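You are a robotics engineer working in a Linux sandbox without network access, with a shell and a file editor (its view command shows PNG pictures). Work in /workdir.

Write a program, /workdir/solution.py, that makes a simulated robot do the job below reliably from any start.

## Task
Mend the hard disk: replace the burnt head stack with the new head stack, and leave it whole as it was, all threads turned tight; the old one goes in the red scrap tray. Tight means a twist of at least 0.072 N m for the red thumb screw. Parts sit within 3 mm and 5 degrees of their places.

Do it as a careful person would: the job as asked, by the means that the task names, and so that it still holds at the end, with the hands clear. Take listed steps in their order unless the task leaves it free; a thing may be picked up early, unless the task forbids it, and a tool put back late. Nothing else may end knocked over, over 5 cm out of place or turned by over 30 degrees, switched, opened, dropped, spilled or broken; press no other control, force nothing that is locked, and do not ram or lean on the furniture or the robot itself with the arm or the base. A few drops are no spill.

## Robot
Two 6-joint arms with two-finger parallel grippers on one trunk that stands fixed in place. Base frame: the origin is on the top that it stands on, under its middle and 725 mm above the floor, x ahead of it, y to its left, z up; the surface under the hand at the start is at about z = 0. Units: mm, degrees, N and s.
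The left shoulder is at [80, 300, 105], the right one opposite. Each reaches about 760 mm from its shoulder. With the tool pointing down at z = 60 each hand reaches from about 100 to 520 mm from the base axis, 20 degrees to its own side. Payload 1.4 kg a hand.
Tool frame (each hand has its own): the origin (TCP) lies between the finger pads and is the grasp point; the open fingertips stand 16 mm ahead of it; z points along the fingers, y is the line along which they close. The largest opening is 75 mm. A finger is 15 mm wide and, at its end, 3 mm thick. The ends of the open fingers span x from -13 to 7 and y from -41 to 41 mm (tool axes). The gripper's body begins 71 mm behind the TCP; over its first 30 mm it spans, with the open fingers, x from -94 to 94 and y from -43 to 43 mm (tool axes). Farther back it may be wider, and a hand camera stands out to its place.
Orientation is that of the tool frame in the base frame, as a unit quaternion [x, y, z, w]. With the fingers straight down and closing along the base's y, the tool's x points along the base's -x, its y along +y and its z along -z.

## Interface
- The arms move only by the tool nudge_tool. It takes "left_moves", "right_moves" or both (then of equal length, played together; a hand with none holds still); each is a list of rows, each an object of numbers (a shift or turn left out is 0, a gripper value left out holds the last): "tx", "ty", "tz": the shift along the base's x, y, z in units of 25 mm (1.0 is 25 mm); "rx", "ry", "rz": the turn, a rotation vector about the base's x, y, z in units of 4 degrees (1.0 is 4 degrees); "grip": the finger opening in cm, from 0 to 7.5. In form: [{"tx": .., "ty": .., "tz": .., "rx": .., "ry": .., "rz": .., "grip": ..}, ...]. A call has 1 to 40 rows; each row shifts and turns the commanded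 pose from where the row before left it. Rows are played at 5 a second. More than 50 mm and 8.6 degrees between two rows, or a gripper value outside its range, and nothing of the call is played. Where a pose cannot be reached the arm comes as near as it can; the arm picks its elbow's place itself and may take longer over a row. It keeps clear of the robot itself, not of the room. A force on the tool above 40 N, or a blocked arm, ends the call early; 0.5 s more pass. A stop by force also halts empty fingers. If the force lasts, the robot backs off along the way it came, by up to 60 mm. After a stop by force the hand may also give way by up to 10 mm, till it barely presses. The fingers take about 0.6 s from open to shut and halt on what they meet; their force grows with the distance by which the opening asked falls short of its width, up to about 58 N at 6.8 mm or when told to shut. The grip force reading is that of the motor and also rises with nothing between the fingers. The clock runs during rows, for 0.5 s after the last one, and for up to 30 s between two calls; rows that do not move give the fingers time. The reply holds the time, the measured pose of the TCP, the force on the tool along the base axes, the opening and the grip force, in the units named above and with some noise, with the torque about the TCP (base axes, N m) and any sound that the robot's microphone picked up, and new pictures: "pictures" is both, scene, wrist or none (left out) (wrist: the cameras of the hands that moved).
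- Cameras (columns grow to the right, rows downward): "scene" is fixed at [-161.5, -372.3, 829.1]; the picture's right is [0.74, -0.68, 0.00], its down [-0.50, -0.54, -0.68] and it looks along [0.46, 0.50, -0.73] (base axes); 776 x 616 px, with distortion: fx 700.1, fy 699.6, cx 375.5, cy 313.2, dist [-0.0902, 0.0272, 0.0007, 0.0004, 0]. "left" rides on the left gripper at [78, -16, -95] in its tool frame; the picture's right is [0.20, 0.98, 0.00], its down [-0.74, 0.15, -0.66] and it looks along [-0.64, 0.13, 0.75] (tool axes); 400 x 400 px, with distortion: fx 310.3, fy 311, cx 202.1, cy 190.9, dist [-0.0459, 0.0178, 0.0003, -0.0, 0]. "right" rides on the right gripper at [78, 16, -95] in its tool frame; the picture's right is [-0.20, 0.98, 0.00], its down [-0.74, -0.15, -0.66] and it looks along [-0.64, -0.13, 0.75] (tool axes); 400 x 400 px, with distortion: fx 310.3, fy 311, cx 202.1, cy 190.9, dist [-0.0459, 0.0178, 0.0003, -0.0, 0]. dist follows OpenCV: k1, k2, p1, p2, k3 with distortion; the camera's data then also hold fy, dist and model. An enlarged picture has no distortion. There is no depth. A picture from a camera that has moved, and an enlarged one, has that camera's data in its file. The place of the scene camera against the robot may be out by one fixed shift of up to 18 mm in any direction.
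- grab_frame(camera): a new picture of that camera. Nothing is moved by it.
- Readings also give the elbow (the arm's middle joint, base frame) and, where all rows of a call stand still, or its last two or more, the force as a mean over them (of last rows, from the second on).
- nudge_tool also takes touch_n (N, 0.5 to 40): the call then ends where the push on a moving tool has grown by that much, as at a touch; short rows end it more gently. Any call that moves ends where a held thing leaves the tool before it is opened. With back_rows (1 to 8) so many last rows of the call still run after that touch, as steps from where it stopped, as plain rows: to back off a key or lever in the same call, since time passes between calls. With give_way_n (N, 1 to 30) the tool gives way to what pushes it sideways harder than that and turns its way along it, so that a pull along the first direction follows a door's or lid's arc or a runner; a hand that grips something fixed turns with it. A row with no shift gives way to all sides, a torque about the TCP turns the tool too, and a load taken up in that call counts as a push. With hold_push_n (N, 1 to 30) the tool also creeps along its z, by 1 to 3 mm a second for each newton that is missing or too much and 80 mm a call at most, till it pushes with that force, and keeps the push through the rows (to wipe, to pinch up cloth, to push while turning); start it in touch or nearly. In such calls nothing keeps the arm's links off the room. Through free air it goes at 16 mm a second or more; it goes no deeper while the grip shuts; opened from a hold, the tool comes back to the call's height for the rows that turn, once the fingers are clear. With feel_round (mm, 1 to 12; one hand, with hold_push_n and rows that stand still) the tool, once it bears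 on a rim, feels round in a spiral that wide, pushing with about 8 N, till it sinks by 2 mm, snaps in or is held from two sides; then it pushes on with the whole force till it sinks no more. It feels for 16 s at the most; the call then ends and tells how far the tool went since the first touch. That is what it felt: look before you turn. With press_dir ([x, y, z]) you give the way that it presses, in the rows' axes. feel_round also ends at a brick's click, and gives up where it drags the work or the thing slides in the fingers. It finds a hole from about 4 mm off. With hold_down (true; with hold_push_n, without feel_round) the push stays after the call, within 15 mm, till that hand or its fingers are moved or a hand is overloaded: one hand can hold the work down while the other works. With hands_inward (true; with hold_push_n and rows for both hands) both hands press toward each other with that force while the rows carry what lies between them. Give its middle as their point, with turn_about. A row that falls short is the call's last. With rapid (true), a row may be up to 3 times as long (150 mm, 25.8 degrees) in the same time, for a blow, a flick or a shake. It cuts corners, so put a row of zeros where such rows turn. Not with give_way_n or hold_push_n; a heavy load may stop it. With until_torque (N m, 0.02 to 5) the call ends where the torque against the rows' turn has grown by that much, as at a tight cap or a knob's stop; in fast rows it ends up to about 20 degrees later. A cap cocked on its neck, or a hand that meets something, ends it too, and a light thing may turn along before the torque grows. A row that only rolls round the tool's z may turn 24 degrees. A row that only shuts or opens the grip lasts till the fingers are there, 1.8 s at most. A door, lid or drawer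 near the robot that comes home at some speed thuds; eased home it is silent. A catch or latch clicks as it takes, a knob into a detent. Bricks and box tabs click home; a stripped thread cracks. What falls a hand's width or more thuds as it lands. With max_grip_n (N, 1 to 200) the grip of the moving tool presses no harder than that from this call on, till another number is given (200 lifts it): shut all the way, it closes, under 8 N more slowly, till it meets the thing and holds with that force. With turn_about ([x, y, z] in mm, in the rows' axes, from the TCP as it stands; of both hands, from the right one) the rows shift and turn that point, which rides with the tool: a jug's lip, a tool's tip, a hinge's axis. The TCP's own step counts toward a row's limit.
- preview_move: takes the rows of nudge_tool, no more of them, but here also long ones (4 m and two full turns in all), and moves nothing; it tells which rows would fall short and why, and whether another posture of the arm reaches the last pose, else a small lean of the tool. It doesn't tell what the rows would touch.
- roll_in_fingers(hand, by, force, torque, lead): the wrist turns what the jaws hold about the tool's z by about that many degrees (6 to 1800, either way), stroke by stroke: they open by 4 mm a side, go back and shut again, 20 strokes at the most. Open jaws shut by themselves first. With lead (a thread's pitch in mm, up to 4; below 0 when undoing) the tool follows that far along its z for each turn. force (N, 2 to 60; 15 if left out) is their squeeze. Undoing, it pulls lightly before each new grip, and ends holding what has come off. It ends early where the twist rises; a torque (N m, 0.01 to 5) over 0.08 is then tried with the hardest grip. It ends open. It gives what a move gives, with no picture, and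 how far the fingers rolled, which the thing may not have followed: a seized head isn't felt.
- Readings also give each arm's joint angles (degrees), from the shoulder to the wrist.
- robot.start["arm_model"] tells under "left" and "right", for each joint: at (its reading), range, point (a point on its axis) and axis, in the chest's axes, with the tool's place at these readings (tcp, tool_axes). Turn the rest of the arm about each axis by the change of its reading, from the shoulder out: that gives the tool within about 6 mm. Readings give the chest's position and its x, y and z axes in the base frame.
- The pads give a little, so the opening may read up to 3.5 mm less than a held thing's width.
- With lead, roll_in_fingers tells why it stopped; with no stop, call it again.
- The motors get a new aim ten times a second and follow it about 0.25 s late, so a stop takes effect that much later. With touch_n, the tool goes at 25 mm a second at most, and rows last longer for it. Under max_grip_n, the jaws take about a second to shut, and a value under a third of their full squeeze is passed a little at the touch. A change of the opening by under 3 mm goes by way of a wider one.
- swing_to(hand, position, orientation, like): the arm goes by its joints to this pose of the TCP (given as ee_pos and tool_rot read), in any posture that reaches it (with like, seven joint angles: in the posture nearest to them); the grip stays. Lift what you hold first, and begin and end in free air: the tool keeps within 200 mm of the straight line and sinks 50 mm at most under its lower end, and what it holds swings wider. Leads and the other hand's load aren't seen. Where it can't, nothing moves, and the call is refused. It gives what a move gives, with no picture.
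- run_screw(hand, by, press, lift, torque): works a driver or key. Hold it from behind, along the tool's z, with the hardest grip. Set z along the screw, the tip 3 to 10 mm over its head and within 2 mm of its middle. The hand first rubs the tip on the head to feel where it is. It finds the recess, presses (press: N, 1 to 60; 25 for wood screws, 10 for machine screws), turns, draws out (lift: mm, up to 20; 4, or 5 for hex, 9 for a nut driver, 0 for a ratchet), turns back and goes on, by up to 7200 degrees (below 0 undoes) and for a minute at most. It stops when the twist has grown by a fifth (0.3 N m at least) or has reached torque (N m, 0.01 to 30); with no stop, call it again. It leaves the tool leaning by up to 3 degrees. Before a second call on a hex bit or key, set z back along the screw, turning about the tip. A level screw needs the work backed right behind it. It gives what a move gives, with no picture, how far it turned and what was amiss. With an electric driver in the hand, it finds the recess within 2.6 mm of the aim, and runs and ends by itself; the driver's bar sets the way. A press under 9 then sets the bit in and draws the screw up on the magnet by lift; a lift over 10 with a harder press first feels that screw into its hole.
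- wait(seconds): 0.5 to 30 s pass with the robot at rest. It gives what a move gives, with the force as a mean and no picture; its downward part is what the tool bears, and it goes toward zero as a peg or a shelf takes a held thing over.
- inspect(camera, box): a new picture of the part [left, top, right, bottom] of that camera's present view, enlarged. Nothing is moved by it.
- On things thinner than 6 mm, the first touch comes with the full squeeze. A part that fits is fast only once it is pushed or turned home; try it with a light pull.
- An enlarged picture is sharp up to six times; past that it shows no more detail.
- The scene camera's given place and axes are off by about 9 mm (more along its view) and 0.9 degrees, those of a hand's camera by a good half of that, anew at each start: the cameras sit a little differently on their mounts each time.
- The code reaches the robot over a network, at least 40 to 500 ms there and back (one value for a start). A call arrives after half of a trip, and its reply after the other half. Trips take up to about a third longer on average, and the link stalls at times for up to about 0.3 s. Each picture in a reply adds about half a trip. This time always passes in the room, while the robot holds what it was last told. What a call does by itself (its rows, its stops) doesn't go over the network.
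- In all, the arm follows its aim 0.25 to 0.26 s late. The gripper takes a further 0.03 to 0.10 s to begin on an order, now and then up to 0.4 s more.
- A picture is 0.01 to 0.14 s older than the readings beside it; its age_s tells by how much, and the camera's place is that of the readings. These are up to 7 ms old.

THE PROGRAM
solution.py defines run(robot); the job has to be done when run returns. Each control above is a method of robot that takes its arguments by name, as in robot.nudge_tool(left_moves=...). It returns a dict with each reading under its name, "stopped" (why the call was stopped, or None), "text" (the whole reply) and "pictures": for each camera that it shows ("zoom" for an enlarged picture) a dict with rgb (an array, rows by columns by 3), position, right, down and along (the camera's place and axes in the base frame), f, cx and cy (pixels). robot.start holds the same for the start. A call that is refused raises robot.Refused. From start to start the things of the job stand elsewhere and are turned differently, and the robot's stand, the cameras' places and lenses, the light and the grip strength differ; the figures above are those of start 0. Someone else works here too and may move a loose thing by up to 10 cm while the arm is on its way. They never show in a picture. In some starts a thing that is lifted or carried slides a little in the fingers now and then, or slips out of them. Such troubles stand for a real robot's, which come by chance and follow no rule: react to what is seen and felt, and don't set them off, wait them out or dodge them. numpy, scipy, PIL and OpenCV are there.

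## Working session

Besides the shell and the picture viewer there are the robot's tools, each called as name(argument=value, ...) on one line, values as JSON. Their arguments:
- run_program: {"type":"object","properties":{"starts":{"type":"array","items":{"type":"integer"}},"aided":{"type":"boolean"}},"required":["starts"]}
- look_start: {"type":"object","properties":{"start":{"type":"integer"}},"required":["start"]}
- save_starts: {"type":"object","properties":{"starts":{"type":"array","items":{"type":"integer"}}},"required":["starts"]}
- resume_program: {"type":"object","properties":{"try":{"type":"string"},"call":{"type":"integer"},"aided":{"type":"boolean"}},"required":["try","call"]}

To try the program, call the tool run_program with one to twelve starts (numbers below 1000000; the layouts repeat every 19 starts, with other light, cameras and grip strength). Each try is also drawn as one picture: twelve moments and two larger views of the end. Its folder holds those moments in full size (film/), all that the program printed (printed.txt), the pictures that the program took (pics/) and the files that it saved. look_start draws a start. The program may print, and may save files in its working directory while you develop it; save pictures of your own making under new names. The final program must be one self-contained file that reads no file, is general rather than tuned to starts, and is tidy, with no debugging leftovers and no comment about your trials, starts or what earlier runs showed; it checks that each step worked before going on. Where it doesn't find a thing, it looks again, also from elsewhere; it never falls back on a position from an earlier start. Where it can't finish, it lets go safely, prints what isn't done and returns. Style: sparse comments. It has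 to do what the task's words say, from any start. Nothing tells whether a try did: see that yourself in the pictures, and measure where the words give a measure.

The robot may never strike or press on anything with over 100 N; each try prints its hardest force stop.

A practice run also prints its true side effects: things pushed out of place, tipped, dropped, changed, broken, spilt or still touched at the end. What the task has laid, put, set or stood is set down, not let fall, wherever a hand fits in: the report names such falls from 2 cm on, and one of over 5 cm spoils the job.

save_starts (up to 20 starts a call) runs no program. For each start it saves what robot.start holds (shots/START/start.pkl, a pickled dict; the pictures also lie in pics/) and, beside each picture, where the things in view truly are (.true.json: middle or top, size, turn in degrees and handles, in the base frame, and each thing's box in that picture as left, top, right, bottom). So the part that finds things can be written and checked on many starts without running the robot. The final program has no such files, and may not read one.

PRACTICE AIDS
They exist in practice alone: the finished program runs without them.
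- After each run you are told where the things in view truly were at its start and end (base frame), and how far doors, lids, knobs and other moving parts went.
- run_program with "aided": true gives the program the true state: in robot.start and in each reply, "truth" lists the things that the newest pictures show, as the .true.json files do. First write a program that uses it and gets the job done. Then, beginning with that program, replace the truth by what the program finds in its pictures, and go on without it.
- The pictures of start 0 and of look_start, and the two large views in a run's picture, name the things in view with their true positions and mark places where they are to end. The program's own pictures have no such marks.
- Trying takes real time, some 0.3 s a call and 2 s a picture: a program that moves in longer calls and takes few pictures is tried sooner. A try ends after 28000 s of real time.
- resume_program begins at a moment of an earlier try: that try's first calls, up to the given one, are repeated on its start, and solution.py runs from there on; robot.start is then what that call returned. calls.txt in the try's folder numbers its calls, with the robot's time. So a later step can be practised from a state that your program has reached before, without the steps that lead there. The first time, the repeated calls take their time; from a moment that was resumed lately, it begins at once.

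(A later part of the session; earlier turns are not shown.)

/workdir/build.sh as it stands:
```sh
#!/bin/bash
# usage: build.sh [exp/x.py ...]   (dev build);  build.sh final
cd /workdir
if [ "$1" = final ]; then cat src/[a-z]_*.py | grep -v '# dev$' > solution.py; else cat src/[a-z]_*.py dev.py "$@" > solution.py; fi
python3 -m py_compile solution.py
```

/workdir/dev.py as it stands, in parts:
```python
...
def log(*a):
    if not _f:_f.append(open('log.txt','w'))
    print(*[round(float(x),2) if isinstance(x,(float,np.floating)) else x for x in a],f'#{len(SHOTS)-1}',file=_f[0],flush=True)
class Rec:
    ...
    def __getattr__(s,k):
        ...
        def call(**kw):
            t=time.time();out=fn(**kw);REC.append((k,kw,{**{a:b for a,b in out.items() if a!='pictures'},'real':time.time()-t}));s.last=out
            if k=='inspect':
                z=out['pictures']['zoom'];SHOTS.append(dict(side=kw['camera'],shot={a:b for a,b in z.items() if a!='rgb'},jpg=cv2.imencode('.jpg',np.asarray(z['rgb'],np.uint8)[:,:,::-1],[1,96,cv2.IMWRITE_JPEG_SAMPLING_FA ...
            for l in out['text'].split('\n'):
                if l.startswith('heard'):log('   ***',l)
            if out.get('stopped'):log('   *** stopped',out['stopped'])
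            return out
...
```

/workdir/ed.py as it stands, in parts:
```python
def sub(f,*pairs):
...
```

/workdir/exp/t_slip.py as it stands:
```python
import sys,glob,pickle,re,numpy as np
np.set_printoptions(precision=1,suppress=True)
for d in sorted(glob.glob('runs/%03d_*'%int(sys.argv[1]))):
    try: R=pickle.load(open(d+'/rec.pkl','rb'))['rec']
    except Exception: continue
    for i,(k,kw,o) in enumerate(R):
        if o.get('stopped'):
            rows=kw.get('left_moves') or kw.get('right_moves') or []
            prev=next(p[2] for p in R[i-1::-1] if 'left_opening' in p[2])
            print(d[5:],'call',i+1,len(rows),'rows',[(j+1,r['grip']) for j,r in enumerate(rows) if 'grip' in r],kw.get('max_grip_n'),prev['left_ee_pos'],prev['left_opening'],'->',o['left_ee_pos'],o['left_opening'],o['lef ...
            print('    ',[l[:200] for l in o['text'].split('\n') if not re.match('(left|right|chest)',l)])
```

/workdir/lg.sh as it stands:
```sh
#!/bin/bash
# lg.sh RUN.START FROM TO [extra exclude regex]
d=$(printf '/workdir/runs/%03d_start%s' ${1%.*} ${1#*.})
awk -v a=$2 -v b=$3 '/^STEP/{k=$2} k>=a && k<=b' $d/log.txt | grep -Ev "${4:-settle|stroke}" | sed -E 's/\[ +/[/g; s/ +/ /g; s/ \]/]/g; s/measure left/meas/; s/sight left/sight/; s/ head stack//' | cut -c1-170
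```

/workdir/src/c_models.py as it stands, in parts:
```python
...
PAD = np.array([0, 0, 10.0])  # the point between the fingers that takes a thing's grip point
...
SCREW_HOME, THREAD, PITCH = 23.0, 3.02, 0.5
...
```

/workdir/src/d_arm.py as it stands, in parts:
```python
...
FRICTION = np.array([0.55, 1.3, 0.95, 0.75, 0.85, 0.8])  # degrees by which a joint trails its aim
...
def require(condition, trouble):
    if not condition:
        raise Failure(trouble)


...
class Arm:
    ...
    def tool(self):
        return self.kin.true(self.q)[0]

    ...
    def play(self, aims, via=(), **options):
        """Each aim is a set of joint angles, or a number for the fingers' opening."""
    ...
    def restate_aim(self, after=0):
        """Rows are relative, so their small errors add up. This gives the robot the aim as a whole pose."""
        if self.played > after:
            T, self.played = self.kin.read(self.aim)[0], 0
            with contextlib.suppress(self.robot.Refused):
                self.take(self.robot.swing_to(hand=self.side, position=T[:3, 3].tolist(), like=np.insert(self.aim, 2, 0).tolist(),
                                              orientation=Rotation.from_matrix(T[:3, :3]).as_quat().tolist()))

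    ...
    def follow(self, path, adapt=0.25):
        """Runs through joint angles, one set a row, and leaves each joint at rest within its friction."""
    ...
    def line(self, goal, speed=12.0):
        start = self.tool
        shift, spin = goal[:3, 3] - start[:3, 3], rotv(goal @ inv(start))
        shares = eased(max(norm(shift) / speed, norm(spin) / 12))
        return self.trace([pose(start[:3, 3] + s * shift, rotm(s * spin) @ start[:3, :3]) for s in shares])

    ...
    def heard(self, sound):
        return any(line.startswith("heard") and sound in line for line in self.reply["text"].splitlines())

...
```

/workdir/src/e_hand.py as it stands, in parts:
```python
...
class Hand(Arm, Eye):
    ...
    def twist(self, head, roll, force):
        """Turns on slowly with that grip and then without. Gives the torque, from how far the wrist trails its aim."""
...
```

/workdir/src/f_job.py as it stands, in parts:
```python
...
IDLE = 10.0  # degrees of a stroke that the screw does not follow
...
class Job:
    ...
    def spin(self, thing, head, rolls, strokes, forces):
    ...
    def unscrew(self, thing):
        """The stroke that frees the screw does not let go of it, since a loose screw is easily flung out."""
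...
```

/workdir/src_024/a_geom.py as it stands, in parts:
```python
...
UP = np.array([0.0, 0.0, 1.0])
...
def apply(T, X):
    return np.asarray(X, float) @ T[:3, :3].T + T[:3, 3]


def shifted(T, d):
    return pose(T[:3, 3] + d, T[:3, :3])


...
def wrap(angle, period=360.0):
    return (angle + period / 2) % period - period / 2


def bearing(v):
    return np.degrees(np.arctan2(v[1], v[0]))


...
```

```bash
cd /workdir && ls -d runs/030*; ./lg.sh 30.10004 14 16 "settle|sight|meas|hold|stroke" | cut -c1-150
```

```text
runs/030_start10004
STEP 14 fit and tighten screw 2 calls 543 clock 1279.2 #-1
 span (np.int64(-115), np.int64(110)) #-1
 close screw 2 13.5 29.6 [-0.17 0.69 15.45] #2
 peck [0. 0. 0.] [0.08 0.2 -0.07 0.54 0.21 0.16] -4.77 #7
 home [-0.47 -0.13 -0.01 -0.22 -0.02 0.04] #8
 rise screw 2 [-0.25 -0.2 2.65] 3.02 #10
 lag 0.31 [0.13 0.49 10.82] [0.09, 0.04, 0.07] #10
 lag 0.5 [1.07 0.49 10.54] [-0.01, 0.06, 0.07] #10
 lag 0.5 [0.64 0.45 9.54] [0.08, 0.1, -0.06] #10
 lag 1.1 [1.98 0.63 9.6] [0.08, 0.03, -0.07] #10
 lag 0.9 [-0.06 0.48 10.3] [0.05, 0.01, -0.08] #10
 lag 1.2 [1.35 0.76 8.74] [-0.02, 0.04, -0.06] #10
 lag 0.5 [0.66 0.51 9.81] [0.09, 0.03, -0.03] #10
 lag 0.6 [0.43 0.57 10.57] [0.07, -0.02, -0.01] #10
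 at -76.4 [2.46 0.23 9.07] #10
 at 94.1 [-0.77 -0.38 9.58] #10
 at 89.5 [-0.76 -0.61 9.95] #10
 at 84.6 [-0.79 -0.57 9.32] #10
 rise screw 2 [-0.28 0.02 -0.19] 0.0 #12
 twist 23 [1.31 1.52 1.04 1.69 0.65 0.56] #12
STEP 15 fit and tighten screw 3 calls 619 clock 1486.8 #12
 span (np.int64(-115), np.int64(110)) #12
 close screw 3 13.6 29.8 [0.04 -0.54 15.55] #15
 peck [0. 0. 0.] [-0.18 0.05 -0.3 0.41 0.04 -0.03] -5.0 #20
 home [-0.49 -0.27 -0.17 0.14 -0.03 -0.11] #21
 rise screw 3 [-0.17 -0.07 2.5] 3.02 #23
 lag 0.77 [-0.49 0.18 10.92] [0.03, 0.04, 0.09] #23
 lag 0.49 [1.24 0.56 10.34] [0.09, -0.03, -0.03] #23
 lag 1.09 [1.07 0.28 9.78] [0.04, -0.04, -0.09] #23
 lag 0.47 [0.77 0.35 10.05] [0.06, -0.04, -0.02] #23
 lag 1.19 [0.6 0.53 9.74] [0.08, -0.03, -0.04] #23
 lag 0.39 [0.57 0.31 9.08] [0.1, -0.04, 0.0] #23
 lag 1.18 [0.57 0.36 9.93] [0.08, -0.03, -0.03] #23
 lag 1.38 [0.84 0.23 9.66] [0.06, -0.04, -0.07] #23
 at -94.3 [1.72 -0.38 9.35] #23
 at 101.3 [-0.76 -0.53 9.15] #23
 at 98.5 [-0.32 0.1 9.49] #23
 at 97.8 [-0.46 -0.21 10.06] #23
 rise screw 3 [-0.26 -0.04 -0.21] 0.0 #25
 twist 23 [1.3 1.58 1.15 1.33 0.59 0.62] #25
STEP 16 fit and tighten screw 4 calls 694 clock 1693.0 #25
END clock 1693.0 cpu 9.51 #25
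```

```bash
cd /workdir && python3 exp/t_slip.py 30 | head -2; grep -c stopped runs/030*/log.txt; cat src/a_geom.py | head -30; cat ed.py st.py
```

```text
030_start10004 call 51 15 rows [(1, 0.0)] 14 [326.3, -50.5, 52.3] 27.8 -> [326.6, -52.6, 54.4] 13.9 13.6
     ['clock: 1439.6', 'stopped in row 12 (left hand): the torque grew by the amount asked; the commanded pose is now the measured one']
8
import contextlib
import copy
import functools

import cv2
import numpy as np
from scipy.spatial import ConvexHull
from scipy.spatial.transform import Rotation

cv2.setNumThreads(1)

# ---------------------------------------------------------------- geometry (mm, degrees)

UP = np.array([0.0, 0.0, 1.0])
DOWN = np.diag([-1.0, 1.0, -1.0])
norm = np.linalg.norm


def unit(v):
    v = np.asarray(v, float)
    return v / (norm(v, axis=-1, keepdims=True) + 1e-12)


def rotm(v):
    return cv2.Rodrigues(np.radians(np.asarray(v, float)))[0]


def rotv(R):
    return Rotation.from_matrix(R[:3, :3]).as_rotvec(degrees=True)

def sub(f,*pairs):
    p='/workdir/src/'+f if not f.startswith('/') else f
    import glob;p=glob.glob(p+'*')[0];s=open(p).read()
    for a,b in zip(pairs[::2],pairs[1::2]):
        if isinstance(a,tuple):
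            i=s.index(a[0]);j=s.index(a[1],i+1) if a[1] else len(s);s=s[:i]+b+s[j:]
        else:
            assert s.count(a)==1,(s.count(a),a);s=s.replace(a,b)
    open(p,'w').write(s)
import sys,glob,re,pickle
for d in sorted(glob.glob(f'/workdir/runs/{int(sys.argv[1]):03d}_*')):
    L=open(d+'/log.txt').read().split('STEP ')[1:];out=[]
    for s in L:
        k=s.split()[0];p=s.count(' peck ');h=s.count('host lifted');t=s.count(' twist ');f=s.count('FAIL')
        if p>1 or h>1 or t>1 or f: out.append(f"{k}:"+(f"p{p}" if p>1 else '')+(f"h{h}" if h>1 else '')+(f"t{t}" if t>1 else '')+(f"F{f}" if f else ''))
    T=open(d+'/log.txt').read()
    hold=max((max(abs(float(x)) for x in m.split()[:3]) for m in re.findall(r'  hold .*?\[(.*?)\]',T)),default=0)
    sq=sorted(float(x) for x in re.findall(r'sight left ([\d.]+)',T))[:3]
    print(d.split('_start')[1],' '.join(out),'| hold',hold,'sight',sq,set(re.findall(r'heard: (\w+)',T)))
```

```bash
cd /workdir && python3 - <<'E'
from ed import sub
sub('d_',
'''"""Each aim is a set of joint angles, or a number for the fingers' opening."""''',
'''"""Each aim is a set of joint angles, or a number for the fingers' opening. Tells whether all were played."""''',
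('        if self.reply["stopped"] or','\n    def restate_aim'),
'''        stop = self.reply["stopped"] or ("the arm fell short" if "out of reach" in self.reply["text"] else None)
        if stop:
            self.aim = self.q
            self.restate_aim()
            require("torque grew" in stop, stop)
        return not stop
''',
'self.lead, self.played = np.array([-FRICTION, FRICTION]), 0','self.lead, self.played, self.sounds = np.array([-FRICTION, FRICTION]), 0, ""',
'''reply[self.side + "_opening"]
''','''reply[self.side + "_opening"]
        self.sounds += "".join(line for line in reply.get("text", "").splitlines() if line.startswith("heard"))
''',
('        return any(line.startswith("heard")','\n    def grip'),
'''        """Whether that sound has come since the last time of asking."""
        sounds, self.sounds = self.sounds, ""
        return sound in sounds
''')
sub('e_',
('    def stroke(','    def twist('),
'''    def roll_from(self, head):
        return wrap(bearing(self.tool[:3, 1]) - bearing(head[:3, 1]))

    def stroke(self, head, rolls, bias, **options):
        """Grips, turns from one roll to the other, opens and comes back. Tells whether the turn went through."""
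        self.restate_aim(100)
        out = self.ring(shifted(head, -UP), rolls)
        aims, lean = self.leading(out)
        free = self.play([0, *aims, out[-1] + lean], out[:-2], **options)
        back = self.ring(shifted(head, bias), (self.roll_from(head), rolls[0]))
        aims, lean = self.leading(back)
        self.play([28, *aims, back[-1] + lean], back[:-2])
        return free

''',
'def ring(self, head, rolls, q=None, pace=21):','def ring(self, head, rolls, pace=21):',
'for turn in turns], q)','for turn in turns])',
'self.leading(path, self.q, self.aim - self.q)','self.leading(path)')
sub('d_',
'def leading(self, path, q, lean):','def leading(self, path):',
'''        aims = []
        for step, to in zip(np.diff([q, *path], axis=0), path):''','''        aims, lean = [], self.aim - self.q
        for step, to in zip(np.diff([self.q, *path], axis=0), path):''',
'self.leading(path, start, self.aim - start)','self.leading(path)',
'''def trace(self, poses, q=None):
        path = [self.q if q is None else q]''','''def trace(self, poses):
        path = [self.q]''')
sub('f_',
'''        now = wrap(bearing(hand.tool[:3, 1]) - bearing(head[:3, 1]))
        if abs(now - roll) > 8:
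            hand.follow(hand.ring(head, (now, roll)))''','''        if abs(hand.roll_from(head) - roll) > 8:
            hand.follow(hand.ring(head, (hand.roll_from(head), roll)))''',
('    def spin(','    def unscrew('),
'''    def spin(self, thing, head, rolls, strokes, forces, **options):
        """Turns the screw stroke by stroke, till it has stopped two in a row."""
        hand, bias, stops = self.left, np.zeros(3), 0
        lead = np.sign(rolls[1] - rolls[0]) * (np.ptp(rolls) - IDLE) / 360 * PITCH
        for k in range(strokes):
            thing.undone = np.clip(thing.undone + lead, 0, THREAD)
            free = hand.stroke(shifted(head, UP * thing.undone), rolls, bias, max_grip_n=forces[k > 0], **options)
            require(not hand.heard("crack"), f"the thread of the {thing.name} cracked")
            miss = apply(hand.tool, PAD) - apply(head, PAD) - UP * thing.undone
            log("  stroke", miss, free)  # dev
            bias, stops = (bias - 0.6 * miss).clip(-4, 4), 0 if free else stops + 1
            if stops == 2:
                break

''',
'''            now = wrap(bearing(hand.tool[:3, 1]) - bearing(head[:3, 1]))
''','','rolls[0] + 10 - now)','rolls[0] + 10 - hand.roll_from(head))',
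'int(thing.undone / lead + 2), (14, 14))','int(thing.undone / lead + 4), (14, 14), until_torque=0.05)',
'TRIES = 3','TRIES = 5')
E
sed -i "s/if out.get('stopped'):log/if out.get('stopped') and 'torque' not in out['stopped']:log/" dev.py
sed -i "s/if o.get('stopped'):/if o.get('stopped') and 'torque' not in o['stopped']:/" exp/t_slip.py
./build.sh
```

```text
(no output)
```

run_program(starts=[200,201,202,203,204,205,206,207,208,209,210,211])

```text
start 200: the program ran to its end; ended at 1870 s after 863 calls; force stops 0; side effects: none; picture: runs/031_start200/film.png
truly, at the start (base frame, mm): new head stack middle [412.0, -51.0, 7.0], turned -128.0 degrees; hard disk cover middle [260.0, 0.0, 32.0], turned -90.0 degrees; red thumb screw middle [194.0, 44.0, 34.0], turned -90.0 degrees; red thumb screw middle [326.0, 43.0, 34.0], turned -90.0 degrees; red thumb screw middle [194.0, -43.0, 34.0], turned -90.0 degrees; red thumb screw middle [326.0, -44.0, 34.0], turned -90.0 degrees; red scrap tray top [395.0, 160.0, 4.0], turned -90.0 degrees; slim laptop drive middle [415.0, -350.0, 23.0], turned -90.0 degrees; red scrap tray middle [395.0, 160.0, 12.0], turned -90.0 degrees; yellow shock pad middle [410.0, -445.0, 3.0], turned -96.0 degrees; orange sealing frame middle [252.0, -355.0, 7.0], turned -88.0 degrees; screw holder middle [290.0, 165.0, 6.0], turned -90.0 degrees; head stack stand middle [208.0, 165.0, 12.0], turned -90.0 degrees; hard disk leaflet middle [570.0, -62.0, 133.0], turned -89.0 degrees; portable drive leaflet middle [584.0, -520.0, 133.0], turned -90.0 degrees; hard disk body middle [260.0, 0.0, 17.0], turned -90.0 degrees
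truly, at the end (base frame, mm): hard disk cover middle [259.0, 0.0, 32.0], turned -90.0 degrees; red thumb screw middle [194.0, 44.0, 34.0], turned 1.0 degrees; red thumb screw middle [326.0, 43.0, 34.0], turned -35.0 degrees; red thumb screw middle [194.0, -43.0, 34.0], turned 61.0 degrees; red thumb screw middle [326.0, -44.0, 34.0], turned 63.0 degrees; burnt head stack middle [394.0, 157.0, 11.0], turned -69.0 degrees; red scrap tray top [395.0, 160.0, 4.0], turned -90.0 degrees; rugged case shell middle [260.0, -520.0, 23.0], turned -90.0 degrees; folded teal t-shirt middle [224.0, 578.0, 29.0], turned -89.0 degrees; folded teal t-shirt middle [231.0, 581.0, 9.0], turned -91.0 degrees; bridge board middle [390.0, -520.0, 8.0], turned -85.0 degrees; yellow shock pad middle [410.0, -445.0, 3.0], turned -96.0 degrees; rugged case lid middle [252.0, -685.0, 6.0], turned -92.0 degrees; orange sealing frame middle [252.0, -355.0, 7.0], turned -88.0 degrees; slim laptop drive middle [415.0, -350.0, 23.0], turned -90.0 degrees; portable drive leaflet middle [584.0, -520.0, 133.0], turned -90.0 degrees
The disk is mended.

start 201: the program ran to its end; ended at 1897 s after 794 calls; force stops 0; side effects: none; picture: runs/031_start201/film.png
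truly, at the start (base frame, mm): new head stack middle [379.0, 244.0, 19.0], turned -10.0 degrees; hard disk cover middle [310.0, 50.0, 32.0], turned -90.0 degrees; red thumb screw middle [244.0, 94.0, 34.0], turned -90.0 degrees; red thumb screw middle [376.0, 93.0, 34.0], turned -90.0 degrees; red thumb screw middle [244.0, 7.0, 34.0], turned -90.0 degrees; red thumb screw middle [376.0, 6.0, 34.0], turned -90.0 degrees; red scrap tray top [470.0, 121.0, 4.0], turned 90.0 degrees; screw holder middle [386.0, 256.0, 6.0], turned -88.0 degrees; slim laptop drive middle [465.0, -300.0, 23.0], turned -90.0 degrees; orange sealing frame middle [302.0, -305.0, 7.0], turned -88.0 degrees; yellow shock pad middle [460.0, -395.0, 3.0], turned -96.0 degrees; head stack stand middle [258.0, 215.0, 12.0], turned -90.0 degrees; red scrap tray middle [470.0, 121.0, 12.0], turned 90.0 degrees; bridge board middle [440.0, -470.0, 8.0], turned -85.0 degrees; rugged case shell middle [310.0, -470.0, 23.0], turned -90.0 degrees; hard disk body middle [310.0, 50.0, 17.0], turned -90.0 degrees
truly, at the end (base frame, mm): new head stack middle [270.0, 52.0, 22.0], turned -90.0 degrees; hard disk cover middle [310.0, 50.0, 32.0], turned -90.0 degrees; red thumb screw middle [244.0, 94.0, 34.0], turned -2.0 degrees; red thumb screw middle [376.0, 93.0, 34.0], turned -29.0 degrees; red thumb screw middle [244.0, 7.0, 34.0], turned 52.0 degrees; red thumb screw middle [376.0, 6.0, 34.0], turned 67.0 degrees; burnt head stack middle [472.0, 126.0, 11.0], turned 111.0 degrees; red scrap tray top [470.0, 121.0, 4.0], turned 90.0 degrees; rugged case shell middle [310.0, -470.0, 23.0], turned -90.0 degrees; folded teal t-shirt middle [274.0, 628.0, 29.0], turned -89.0 degrees; folded teal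 t-shirt middle [281.0, 631.0, 9.0], turned -91.0 degrees; rugged case lid middle [302.0, -635.0, 6.0], turned -92.0 degrees; bridge board middle [440.0, -470.0, 8.0], turned -85.0 degrees; orange sealing frame middle [302.0, -305.0, 7.0], turned -88.0 degrees; slim laptop drive middle [465.0, -300.0, 23.0], turned -90.0 degrees; screw holder middle [384.0, 257.0, 6.0], turned -88.0 degrees
The disk is mended.

start 202: the program ran to its end; ended at 1903 s after 816 calls; force stops 0; side effects: none; picture: runs/031_start202/film.png
truly, at the start (base frame, mm): new head stack middle [345.0, -75.0, 7.0], turned 109.0 degrees; hard disk cover middle [260.0, 50.0, 32.0], turned -90.0 degrees; red thumb screw middle [194.0, 94.0, 34.0], turned -90.0 degrees; red thumb screw middle [326.0, 93.0, 34.0], turned -90.0 degrees; red thumb screw middle [194.0, 7.0, 34.0], turned -90.0 degrees; red thumb screw middle [326.0, 6.0, 34.0], turned -90.0 degrees; red scrap tray top [395.0, 210.0, 4.0], turned -90.0 degrees; slim laptop drive middle [415.0, -300.0, 23.0], turned -90.0 degrees; red scrap tray middle [395.0, 210.0, 12.0], turned -90.0 degrees; yellow shock pad middle [410.0, -395.0, 3.0], turned -96.0 degrees; screw holder middle [290.0, 215.0, 6.0], turned -90.0 degrees; orange sealing frame middle [252.0, -305.0, 7.0], turned -88.0 degrees; bridge board middle [390.0, -470.0, 8.0], turned -85.0 degrees; head stack stand middle [208.0, 215.0, 12.0], turned -90.0 degrees; portable drive leaflet middle [584.0, -470.0, 133.0], turned -90.0 degrees; hard disk body middle [260.0, 50.0, 17.0], turned -90.0 degrees
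truly, at the end (base frame, mm): hard disk cover middle [260.0, 50.0, 32.0], turned -90.0 degrees; red thumb screw middle [194.0, 94.0, 34.0], turned 1.0 degrees; red thumb screw middle [326.0, 93.0, 34.0], turned -23.0 degrees; red thumb screw middle [194.0, 7.0, 34.0], turned 64.0 degrees; red thumb screw middle [326.0, 6.0, 34.0], turned 64.0 degrees; burnt head stack middle [395.0, 207.0, 11.0], turned -69.0 degrees; red scrap tray top [395.0, 210.0, 4.0], turned -90.0 degrees; rugged case shell middle [260.0, -470.0, 23.0], turned -90.0 degrees; folded teal t-shirt middle [224.0, 628.0, 29.0], turned -89.0 degrees; rugged case lid middle [252.0, -635.0, 6.0], turned -92.0 degrees; bridge board middle [390.0, -470.0, 8.0], turned -85.0 degrees; folded teal t-shirt middle [231.0, 631.0, 9.0], turned -91.0 degrees; orange sealing frame middle [252.0, -305.0, 7.0], turned -88.0 degrees; portable drive leaflet middle [584.0, -470.0, 133.0], turned -90.0 degrees; screw holder middle [287.0, 217.0, 6.0], turned -90.0 degrees; head stack stand middle [208.0, 215.0, 12.0], turned -90.0 degrees
The disk is mended.

start 203: the program ran to its end; ended at 1286 s after 582 calls; force stops 0; side effects: none; picture: runs/031_start203/film.png
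truly, at the start (base frame, mm): new head stack middle [362.0, -147.0, 7.0], turned 78.0 degrees; hard disk cover middle [260.0, 0.0, 32.0], turned -90.0 degrees; red thumb screw middle [194.0, 44.0, 34.0], turned -90.0 degrees; red thumb screw middle [326.0, 43.0, 34.0], turned -90.0 degrees; red thumb screw middle [194.0, -43.0, 34.0], turned -90.0 degrees; red thumb screw middle [326.0, -44.0, 34.0], turned -90.0 degrees; red scrap tray top [395.0, 160.0, 4.0], turned -90.0 degrees; slim laptop drive middle [415.0, -350.0, 23.0], turned -90.0 degrees; red scrap tray middle [395.0, 160.0, 12.0], turned -90.0 degrees; yellow shock pad middle [410.0, -445.0, 3.0], turned -96.0 degrees; orange sealing frame middle [252.0, -355.0, 7.0], turned -88.0 degrees; screw holder middle [290.0, 165.0, 6.0], turned -90.0 degrees; head stack stand middle [208.0, 165.0, 12.0], turned -90.0 degrees; hard disk leaflet middle [587.0, 68.0, 133.0], turned -90.0 degrees; portable drive leaflet middle [584.0, -520.0, 133.0], turned -90.0 degrees; hard disk body middle [260.0, 0.0, 17.0], turned -90.0 degrees
truly, at the end (base frame, mm): new head stack middle [220.0, 2.0, 22.0], turned -91.0 degrees; hard disk cover middle [262.0, 311.0, 18.0], turned -90.0 degrees; top magnet middle [84.0, -39.0, 5.0], turned -73.0 degrees; red thumb screw middle [292.0, 214.0, 15.0], turned 72.0 degrees; red thumb screw middle [291.0, 118.0, 15.0], turned 36.0 degrees; red thumb screw middle [292.0, 150.0, 15.0], turned 71.0 degrees; red thumb screw middle [291.0, 183.0, 15.0], turned 57.0 degrees; burnt head stack middle [395.0, 158.0, 11.0], turned -69.0 degrees; red scrap tray top [395.0, 160.0, 4.0], turned -90.0 degrees; rugged case shell middle [260.0, -520.0, 23.0], turned -90.0 degrees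; folded teal t-shirt middle [224.0, 578.0, 29.0], turned -89.0 degrees; folded teal t-shirt middle [231.0, 581.0, 9.0], turned -91.0 degrees; bridge board middle [390.0, -520.0, 8.0], turned -85.0 degrees; yellow shock pad middle [410.0, -445.0, 3.0], turned -96.0 degrees; rugged case lid middle [252.0, -685.0, 6.0], turned -92.0 degrees; orange sealing frame middle [252.0, -355.0, 7.0], turned -88.0 degrees
Trouble in the step 'fit the magnet': the magnet is not seen where it was.
Trouble in the step 'fit the magnet': no hand can move the magnet to a free spot.
Trouble in the step 'fit the magnet': no hand can move the magnet to a free spot.
Trouble in the step 'fit the magnet': no hand can move the magnet to a free spot.
Trouble in the step 'fit the magnet': no hand can move the magnet to a free spot.
Not done: fit the magnet; fit the cover; fit and tighten screw 1; fit and tighten screw 2; fit and tighten screw 3; fit and tighten screw 4.

start 204: the program ran to its end; ended at 1834 s after 770 calls; force stops 0; side effects: none; picture: runs/031_start204/film.png
truly, at the start (base frame, mm): new head stack middle [222.0, -78.0, 7.0], turned -90.0 degrees; hard disk cover middle [260.0, 100.0, 32.0], turned -90.0 degrees; red thumb screw middle [194.0, 144.0, 34.0], turned -90.0 degrees; red thumb screw middle [326.0, 143.0, 34.0], turned -90.0 degrees; red thumb screw middle [194.0, 57.0, 34.0], turned -90.0 degrees; red thumb screw middle [326.0, 56.0, 34.0], turned -90.0 degrees; red scrap tray top [395.0, 260.0, 4.0], turned -90.0 degrees; slim laptop drive middle [415.0, -250.0, 23.0], turned -90.0 degrees; red scrap tray middle [395.0, 260.0, 12.0], turned -90.0 degrees; yellow shock pad middle [410.0, -345.0, 3.0], turned -96.0 degrees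; screw holder middle [290.0, 265.0, 6.0], turned -90.0 degrees; bridge board middle [390.0, -420.0, 8.0], turned -85.0 degrees; orange sealing frame middle [252.0, -255.0, 7.0], turned -88.0 degrees; hard disk leaflet middle [569.0, 165.0, 133.0], turned -89.0 degrees; rugged case shell middle [260.0, -420.0, 23.0], turned -90.0 degrees; portable drive leaflet middle [584.0, -420.0, 133.0], turned -90.0 degrees
truly, at the end (base frame, mm): hard disk cover middle [261.0, 100.0, 32.0], turned -90.0 degrees; red thumb screw middle [194.0, 144.0, 34.0], turned -6.0 degrees; red thumb screw middle [326.0, 143.0, 34.0], turned -28.0 degrees; red thumb screw middle [194.0, 57.0, 34.0], turned 45.0 degrees; red thumb screw middle [326.0, 56.0, 34.0], turned 68.0 degrees; burnt head stack middle [396.0, 255.0, 11.0], turned -69.0 degrees; red scrap tray top [395.0, 260.0, 4.0], turned -90.0 degrees; rugged case lid middle [252.0, -585.0, 6.0], turned -92.0 degrees; rugged case shell middle [260.0, -420.0, 23.0], turned -90.0 degrees; bridge board middle [390.0, -420.0, 8.0], turned -85.0 degrees; folded teal t-shirt middle [224.0, 678.0, 29.0], turned -89.0 degrees; folded teal t-shirt middle [231.0, 681.0, 9.0], turned -91.0 degrees; yellow shock pad middle [410.0, -345.0, 3.0], turned -96.0 degrees; screw holder middle [288.0, 265.0, 6.0], turned -90.0 degrees; portable drive leaflet middle [584.0, -420.0, 133.0], turned -90.0 degrees; head stack stand middle [208.0, 265.0, 12.0], turned -90.0 degrees
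The disk is mended.

start 205: the program ran to its end; ended at 1790 s after 882 calls; force stops 0; side effects: none; picture: runs/031_start205/film.png
truly, at the start (base frame, mm): new head stack middle [320.0, -153.0, 7.0], turned 75.0 degrees; hard disk cover middle [260.0, 0.0, 32.0], turned -90.0 degrees; red thumb screw middle [194.0, 44.0, 34.0], turned -90.0 degrees; red thumb screw middle [326.0, 43.0, 34.0], turned -90.0 degrees; red thumb screw middle [194.0, -43.0, 34.0], turned -90.0 degrees; red thumb screw middle [326.0, -44.0, 34.0], turned -90.0 degrees; red scrap tray top [395.0, 160.0, 4.0], turned -90.0 degrees; slim laptop drive middle [415.0, -350.0, 23.0], turned -90.0 degrees; drive rest middle [415.0, -350.0, 9.0], turned -90.0 degrees; red scrap tray middle [395.0, 160.0, 12.0], turned -90.0 degrees; yellow shock pad middle [410.0, -445.0, 3.0], turned -96.0 degrees; orange sealing frame middle [252.0, -355.0, 7.0], turned -88.0 degrees; screw holder middle [290.0, 165.0, 6.0], turned -90.0 degrees; head stack stand middle [208.0, 165.0, 12.0], turned -90.0 degrees; bridge board middle [390.0, -520.0, 8.0], turned -85.0 degrees; rugged case shell middle [260.0, -520.0, 23.0], turned -90.0 degrees
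truly, at the end (base frame, mm): hard disk cover middle [260.0, 0.0, 32.0], turned -90.0 degrees; red thumb screw middle [194.0, 44.0, 34.0], turned -3.0 degrees; red thumb screw middle [326.0, 43.0, 34.0], turned -33.0 degrees; red thumb screw middle [194.0, -43.0, 34.0], turned 60.0 degrees; red thumb screw middle [326.0, -44.0, 34.0], turned 57.0 degrees; burnt head stack middle [394.0, 155.0, 11.0], turned -69.0 degrees; red scrap tray top [395.0, 160.0, 4.0], turned -90.0 degrees; rugged case shell middle [260.0, -520.0, 23.0], turned -90.0 degrees; bridge board middle [390.0, -520.0, 8.0], turned -85.0 degrees; yellow shock pad middle [410.0, -445.0, 3.0], turned -96.0 degrees; rugged case lid middle [252.0, -685.0, 6.0], turned -92.0 degrees; orange sealing frame middle [252.0, -355.0, 7.0], turned -88.0 degrees; slim laptop drive middle [415.0, -350.0, 23.0], turned -90.0 degrees; drive rest middle [415.0, -350.0, 9.0], turned -90.0 degrees; portable drive leaflet middle [584.0, -520.0, 133.0], turned -90.0 degrees; screw holder middle [286.0, 167.0, 6.0], turned -90.0 degrees
Trouble in the step 'lay the new head stack ready': the new head stack is not seen where it was.
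The disk is mended.

start 206: the program ran to its end; ended at 2002 s after 782 calls; force stops 0; side effects: none; picture: runs/031_start206/film.png
truly, at the start (base frame, mm): new head stack middle [125.0, 29.0, 7.0], turned -30.0 degrees; hard disk cover middle [310.0, 50.0, 32.0], turned -90.0 degrees; red thumb screw middle [244.0, 94.0, 34.0], turned -90.0 degrees; red thumb screw middle [376.0, 93.0, 34.0], turned -90.0 degrees; red thumb screw middle [244.0, 7.0, 34.0], turned -90.0 degrees; red thumb screw middle [376.0, 6.0, 34.0], turned -90.0 degrees; red scrap tray top [445.0, 210.0, 4.0], turned -90.0 degrees; slim laptop drive middle [465.0, -300.0, 23.0], turned -90.0 degrees; red scrap tray middle [445.0, 210.0, 12.0], turned -90.0 degrees; screw holder middle [340.0, 215.0, 6.0], turned -90.0 degrees; orange sealing frame middle [302.0, -305.0, 7.0], turned -88.0 degrees; yellow shock pad middle [460.0, -395.0, 3.0], turned -96.0 degrees; head stack stand middle [258.0, 215.0, 12.0], turned -90.0 degrees; bridge board middle [440.0, -470.0, 8.0], turned -85.0 degrees; rugged case shell middle [310.0, -470.0, 23.0], turned -90.0 degrees; hard disk body middle [310.0, 50.0, 17.0], turned -90.0 degrees
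truly, at the end (base frame, mm): hard disk cover middle [310.0, 50.0, 32.0], turned -90.0 degrees; red thumb screw middle [244.0, 94.0, 34.0], turned -41.0 degrees; red thumb screw middle [376.0, 93.0, 34.0], turned -38.0 degrees; red thumb screw middle [244.0, 7.0, 34.0], turned 50.0 degrees; red thumb screw middle [376.0, 6.0, 34.0], turned 67.0 degrees; burnt head stack middle [446.0, 205.0, 11.0], turned -68.0 degrees; red scrap tray top [445.0, 210.0, 4.0], turned -90.0 degrees; rugged case shell middle [310.0, -470.0, 23.0], turned -90.0 degrees; folded teal t-shirt middle [274.0, 628.0, 29.0], turned -89.0 degrees; folded teal t-shirt middle [281.0, 631.0, 9.0], turned -91.0 degrees; rugged case lid middle [302.0, -635.0, 6.0], turned -92.0 degrees; bridge board middle [440.0, -470.0, 8.0], turned -85.0 degrees; yellow shock pad middle [460.0, -395.0, 3.0], turned -96.0 degrees; orange sealing frame middle [302.0, -305.0, 7.0], turned -88.0 degrees; slim laptop drive middle [465.0, -300.0, 23.0], turned -90.0 degrees; portable drive leaflet middle [634.0, -470.0, 133.0], turned -90.0 degrees
The disk is mended.

start 207: the program ran to its end; ended at 1874 s after 859 calls; force stops 0; side effects: none; picture: runs/031_start207/film.png
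truly, at the start (base frame, mm): new head stack middle [130.0, 192.0, 9.0], turned -112.0 degrees; hard disk cover middle [260.0, 0.0, 32.0], turned -90.0 degrees; red thumb screw middle [194.0, 44.0, 34.0], turned -90.0 degrees; red thumb screw middle [326.0, 43.0, 34.0], turned -90.0 degrees; red thumb screw middle [194.0, -43.0, 34.0], turned -90.0 degrees; red thumb screw middle [326.0, -44.0, 34.0], turned -90.0 degrees; red scrap tray top [395.0, 160.0, 4.0], turned -90.0 degrees; slim laptop drive middle [415.0, -350.0, 23.0], turned -90.0 degrees; red scrap tray middle [395.0, 160.0, 12.0], turned -90.0 degrees; yellow shock pad middle [410.0, -445.0, 3.0], turned -96.0 degrees; orange sealing frame middle [252.0, -355.0, 7.0], turned -88.0 degrees; screw holder middle [290.0, 165.0, 6.0], turned -90.0 degrees; hard disk leaflet middle [571.0, 98.0, 133.0], turned -92.0 degrees; portable drive leaflet middle [584.0, -520.0, 133.0], turned -90.0 degrees; head stack stand middle [167.0, 143.0, 12.0], turned -95.0 degrees; hard disk body middle [260.0, 0.0, 17.0], turned -90.0 degrees
truly, at the end (base frame, mm): hard disk cover middle [260.0, 0.0, 32.0], turned -91.0 degrees; red thumb screw middle [194.0, 44.0, 34.0], turned -3.0 degrees; red thumb screw middle [326.0, 43.0, 34.0], turned -33.0 degrees; red thumb screw middle [194.0, -43.0, 34.0], turned 60.0 degrees; red thumb screw middle [326.0, -44.0, 34.0], turned 59.0 degrees; burnt head stack middle [395.0, 157.0, 11.0], turned -69.0 degrees; red scrap tray top [395.0, 160.0, 4.0], turned -90.0 degrees; rugged case shell middle [260.0, -520.0, 23.0], turned -90.0 degrees; folded teal t-shirt middle [224.0, 578.0, 29.0], turned -89.0 degrees; folded teal t-shirt middle [231.0, 581.0, 9.0], turned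 -91.0 degrees; bridge board middle [390.0, -520.0, 8.0], turned -85.0 degrees; yellow shock pad middle [410.0, -445.0, 3.0], turned -96.0 degrees; rugged case lid middle [252.0, -685.0, 6.0], turned -92.0 degrees; orange sealing frame middle [252.0, -355.0, 7.0], turned -88.0 degrees; slim laptop drive middle [415.0, -350.0, 23.0], turned -90.0 degrees; portable drive leaflet middle [584.0, -520.0, 133.0], turned -90.0 degrees
The disk is mended.

start 208: the program ran to its end; ended at 1810 s after 787 calls; force stops 0; side effects: none; picture: runs/031_start208/film.png
truly, at the start (base frame, mm): new head stack middle [115.0, 84.0, 7.0], turned 45.0 degrees; hard disk cover middle [260.0, 100.0, 32.0], turned -90.0 degrees; red thumb screw middle [194.0, 144.0, 34.0], turned -90.0 degrees; red thumb screw middle [326.0, 143.0, 34.0], turned -90.0 degrees; red thumb screw middle [194.0, 57.0, 34.0], turned -90.0 degrees; red thumb screw middle [326.0, 56.0, 34.0], turned -90.0 degrees; red scrap tray top [395.0, 260.0, 4.0], turned -90.0 degrees; slim laptop drive middle [415.0, -250.0, 23.0], turned -90.0 degrees; red scrap tray middle [395.0, 260.0, 12.0], turned -90.0 degrees; yellow shock pad middle [410.0, -345.0, 3.0], turned -96.0 degrees; screw holder middle [290.0, 265.0, 6.0], turned -90.0 degrees; bridge board middle [390.0, -420.0, 8.0], turned -85.0 degrees; orange sealing frame middle [252.0, -255.0, 7.0], turned -88.0 degrees; rugged case shell middle [260.0, -420.0, 23.0], turned -90.0 degrees; head stack stand middle [208.0, 265.0, 12.0], turned -90.0 degrees; portable drive leaflet middle [584.0, -420.0, 133.0], turned -90.0 degrees
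truly, at the end (base frame, mm): hard disk cover middle [260.0, 100.0, 32.0], turned -90.0 degrees; red thumb screw middle [194.0, 143.0, 34.0], turned -8.0 degrees; red thumb screw middle [326.0, 143.0, 34.0], turned -37.0 degrees; red thumb screw middle [194.0, 56.0, 34.0], turned 49.0 degrees; red thumb screw middle [326.0, 56.0, 34.0], turned 54.0 degrees; burnt head stack middle [395.0, 257.0, 11.0], turned -69.0 degrees; red scrap tray top [395.0, 260.0, 4.0], turned -90.0 degrees; rugged case lid middle [252.0, -585.0, 6.0], turned -92.0 degrees; rugged case shell middle [260.0, -420.0, 23.0], turned -90.0 degrees; folded teal t-shirt middle [224.0, 678.0, 29.0], turned -89.0 degrees; bridge board middle [390.0, -420.0, 8.0], turned -85.0 degrees; folded teal t-shirt middle [231.0, 681.0, 9.0], turned -91.0 degrees; yellow shock pad middle [410.0, -345.0, 3.0], turned -96.0 degrees; screw holder middle [288.0, 269.0, 6.0], turned -88.0 degrees; portable drive leaflet middle [584.0, -420.0, 133.0], turned -90.0 degrees; head stack stand middle [208.0, 265.0, 12.0], turned -90.0 degrees
The disk is mended.

start 209: the program ran to its end; ended at 2066 s after 847 calls; force stops 0; side effects: none; picture: runs/031_start209/film.png
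truly, at the start (base frame, mm): new head stack middle [102.0, 44.0, 7.0], turned 82.0 degrees; hard disk cover middle [260.0, 0.0, 32.0], turned -90.0 degrees; red thumb screw middle [194.0, 44.0, 34.0], turned -90.0 degrees; red thumb screw middle [326.0, 43.0, 34.0], turned -90.0 degrees; red thumb screw middle [194.0, -43.0, 34.0], turned -90.0 degrees; red thumb screw middle [326.0, -44.0, 34.0], turned -90.0 degrees; red scrap tray top [395.0, 160.0, 4.0], turned -90.0 degrees; slim laptop drive middle [415.0, -350.0, 23.0], turned -90.0 degrees; drive rest middle [415.0, -350.0, 9.0], turned -90.0 degrees; red scrap tray middle [395.0, 160.0, 12.0], turned -90.0 degrees; yellow shock pad middle [410.0, -445.0, 3.0], turned -96.0 degrees; orange sealing frame middle [252.0, -355.0, 7.0], turned -88.0 degrees; screw holder middle [290.0, 165.0, 6.0], turned -90.0 degrees; head stack stand middle [208.0, 165.0, 12.0], turned -90.0 degrees; bridge board middle [390.0, -520.0, 8.0], turned -85.0 degrees; rugged case shell middle [260.0, -520.0, 23.0], turned -90.0 degrees
truly, at the end (base frame, mm): hard disk cover middle [260.0, 0.0, 32.0], turned -90.0 degrees; red thumb screw middle [194.0, 43.0, 34.0], turned -5.0 degrees; red thumb screw middle [326.0, 43.0, 34.0], turned -32.0 degrees; red thumb screw middle [194.0, -44.0, 34.0], turned 58.0 degrees; red thumb screw middle [326.0, -44.0, 34.0], turned 67.0 degrees; burnt head stack middle [396.0, 155.0, 11.0], turned -70.0 degrees; red scrap tray top [395.0, 160.0, 4.0], turned -90.0 degrees; rugged case shell middle [260.0, -520.0, 23.0], turned -90.0 degrees; bridge board middle [390.0, -520.0, 8.0], turned -85.0 degrees; yellow shock pad middle [410.0, -445.0, 3.0], turned -96.0 degrees; rugged case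 lid middle [252.0, -685.0, 6.0], turned -92.0 degrees; folded teal t-shirt middle [224.0, 578.0, 29.0], turned -89.0 degrees; orange sealing frame middle [252.0, -355.0, 7.0], turned -88.0 degrees; folded teal t-shirt middle [231.0, 581.0, 9.0], turned -91.0 degrees; slim laptop drive middle [415.0, -350.0, 23.0], turned -90.0 degrees; drive rest middle [415.0, -350.0, 9.0], turned -90.0 degrees
The disk is mended.

start 210: the program ran to its end; ended at 309 s after 142 calls; force stops 0; side effects: none; picture: runs/031_start210/film.png
truly, at the start (base frame, mm): new head stack middle [314.0, 104.0, 7.0], turned -176.0 degrees; hard disk cover middle [310.0, 0.0, 32.0], turned -90.0 degrees; red thumb screw middle [244.0, 44.0, 34.0], turned -90.0 degrees; red thumb screw middle [376.0, 43.0, 34.0], turned -90.0 degrees; red thumb screw middle [244.0, -43.0, 34.0], turned -90.0 degrees; red thumb screw middle [376.0, -44.0, 34.0], turned -90.0 degrees; red scrap tray top [445.0, 160.0, 4.0], turned -90.0 degrees; slim laptop drive middle [465.0, -350.0, 23.0], turned -90.0 degrees; orange sealing frame middle [302.0, -355.0, 7.0], turned -88.0 degrees; screw holder middle [340.0, 165.0, 6.0], turned -90.0 degrees; red scrap tray middle [445.0, 160.0, 12.0], turned -90.0 degrees; yellow shock pad middle [460.0, -445.0, 3.0], turned -96.0 degrees; head stack stand middle [258.0, 165.0, 12.0], turned -90.0 degrees; bridge board middle [440.0, -520.0, 8.0], turned -85.0 degrees; hard disk leaflet middle [629.0, 80.0, 133.0], turned -90.0 degrees; hard disk body middle [310.0, 0.0, 17.0], turned -90.0 degrees
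truly, at the end (base frame, mm): new head stack middle [198.0, 131.0, 7.0], turned -88.0 degrees; hard disk cover middle [310.0, 0.0, 32.0], turned -90.0 degrees; red thumb screw middle [341.0, 116.0, 15.0], turned 48.0 degrees; red thumb screw middle [376.0, 43.0, 34.0], turned -90.0 degrees; red thumb screw middle [244.0, -43.0, 34.0], turned -90.0 degrees; red thumb screw middle [376.0, -44.0, 34.0], turned -90.0 degrees; red scrap tray top [445.0, 160.0, 4.0], turned -90.0 degrees; folded teal t-shirt middle [274.0, 578.0, 29.0], turned -89.0 degrees; folded teal t-shirt middle [281.0, 581.0, 9.0], turned -91.0 degrees; rugged case shell middle [310.0, -520.0, 23.0], turned -90.0 degrees; bridge board middle [440.0, -520.0, 8.0], turned -85.0 degrees; orange sealing frame middle [302.0, -355.0, 7.0], turned -88.0 degrees; yellow shock pad middle [460.0, -445.0, 3.0], turned -96.0 degrees; rugged case lid middle [302.0, -685.0, 6.0], turned -92.0 degrees; portable drive leaflet middle [634.0, -520.0, 133.0], turned -90.0 degrees; screw holder middle [340.0, 165.0, 6.0], turned -90.0 degrees
Trouble in the step 'take out screw 2': a pose is out of reach.
Trouble in the step 'take out screw 2': a pose is out of reach.
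Trouble in the step 'take out screw 2': a pose is out of reach.
Trouble in the step 'take out screw 2': a pose is out of reach.
Trouble in the step 'take out screw 2': a pose is out of reach.
Not done: take out screw 2; take out screw 3; take out screw 4; take off the cover; take off the magnet; put the burnt head stack in the tray; fit the new head stack; fit the magnet; fit the cover; fit and tighten screw 1; fit and tighten screw 2; fit and tighten screw 3; fit and tighten screw 4.

start 211: the program ran to its end; ended at 1912 s after 874 calls; force stops 0; side effects: none; picture: runs/031_start211/film.png
truly, at the start (base frame, mm): new head stack middle [90.0, 79.0, 12.0], turned 1.0 degrees; hard disk cover middle [260.0, 0.0, 32.0], turned -90.0 degrees; red thumb screw middle [194.0, 44.0, 34.0], turned -90.0 degrees; red thumb screw middle [326.0, 43.0, 34.0], turned -90.0 degrees; red thumb screw middle [194.0, -43.0, 34.0], turned -90.0 degrees; red thumb screw middle [326.0, -44.0, 34.0], turned -90.0 degrees; red scrap tray top [403.0, 46.0, 4.0], turned -95.0 degrees; slim laptop drive middle [415.0, -350.0, 23.0], turned -90.0 degrees; yellow shock pad middle [410.0, -445.0, 3.0], turned -96.0 degrees; orange sealing frame middle [252.0, -355.0, 7.0], turned -88.0 degrees; screw holder middle [290.0, 165.0, 6.0], turned -90.0 degrees; red scrap tray middle [403.0, 46.0, 12.0], turned -95.0 degrees; portable drive leaflet middle [584.0, -520.0, 133.0], turned -90.0 degrees; hard disk leaflet middle [589.0, 25.0, 133.0], turned -91.0 degrees; hard disk body middle [260.0, 0.0, 17.0], turned -90.0 degrees; folded teal t-shirt middle [224.0, 578.0, 29.0], turned -89.0 degrees
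truly, at the end (base frame, mm): hard disk cover middle [259.0, 0.0, 32.0], turned -90.0 degrees; red thumb screw middle [194.0, 44.0, 34.0], turned -8.0 degrees; red thumb screw middle [326.0, 43.0, 34.0], turned -29.0 degrees; red thumb screw middle [194.0, -43.0, 34.0], turned 52.0 degrees; red thumb screw middle [326.0, -44.0, 34.0], turned 51.0 degrees; burnt head stack middle [400.0, 43.0, 11.0], turned -74.0 degrees; red scrap tray top [403.0, 46.0, 4.0], turned -95.0 degrees; rugged case shell middle [260.0, -520.0, 23.0], turned -90.0 degrees; folded teal t-shirt middle [224.0, 578.0, 29.0], turned -89.0 degrees; bridge board middle [390.0, -520.0, 8.0], turned -85.0 degrees; folded teal t-shirt middle [231.0, 581.0, 9.0], turned -91.0 degrees; yellow shock pad middle [410.0, -445.0, 3.0], turned -96.0 degrees; rugged case lid middle [252.0, -685.0, 6.0], turned -92.0 degrees; orange sealing frame middle [252.0, -355.0, 7.0], turned -88.0 degrees; slim laptop drive middle [415.0, -350.0, 23.0], turned -90.0 degrees; portable drive leaflet middle [584.0, -520.0, 133.0], turned -90.0 degrees
The disk is mended.
```

```bash
cd /workdir && python3 st.py 31; python3 exp/t_slip.py 31
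```

```text
200  | hold 1.06 sight [0.74, 0.82, 0.84] {'pop', 'snap'}
201  | hold 1.13 sight [0.69, 0.71, 0.75] {'pop', 'snap'}
202  | hold 1.15 sight [0.69, 0.7, 0.72] {'pop', 'snap'}
203 11:F5 | hold 0.79 sight [0.75, 0.76, 0.82] {'pop'}
204  | hold 1.02 sight [0.72, 0.72, 0.76] {'pop', 'snap'}
205 1:F1 | hold 0.81 sight [0.51, 0.56, 0.74] {'pop', 'snap'}
206  | hold 1.1 sight [0.72, 0.74, 0.75] {'pop', 'snap'}
207  | hold 1.0 sight [0.73, 0.8, 0.81] {'pop', 'snap'}
208  | hold 0.91 sight [0.71, 0.74, 0.74] {'pop', 'snap'}
209  | hold 1.39 sight [0.69, 0.73, 0.76] {'pop', 'snap'}
210 4:F5 | hold 0.64 sight [0.74, 0.91, 0.93] set()
211  | hold 0.96 sight [0.51, 0.53, 0.7] {'pop', 'snap'}
```

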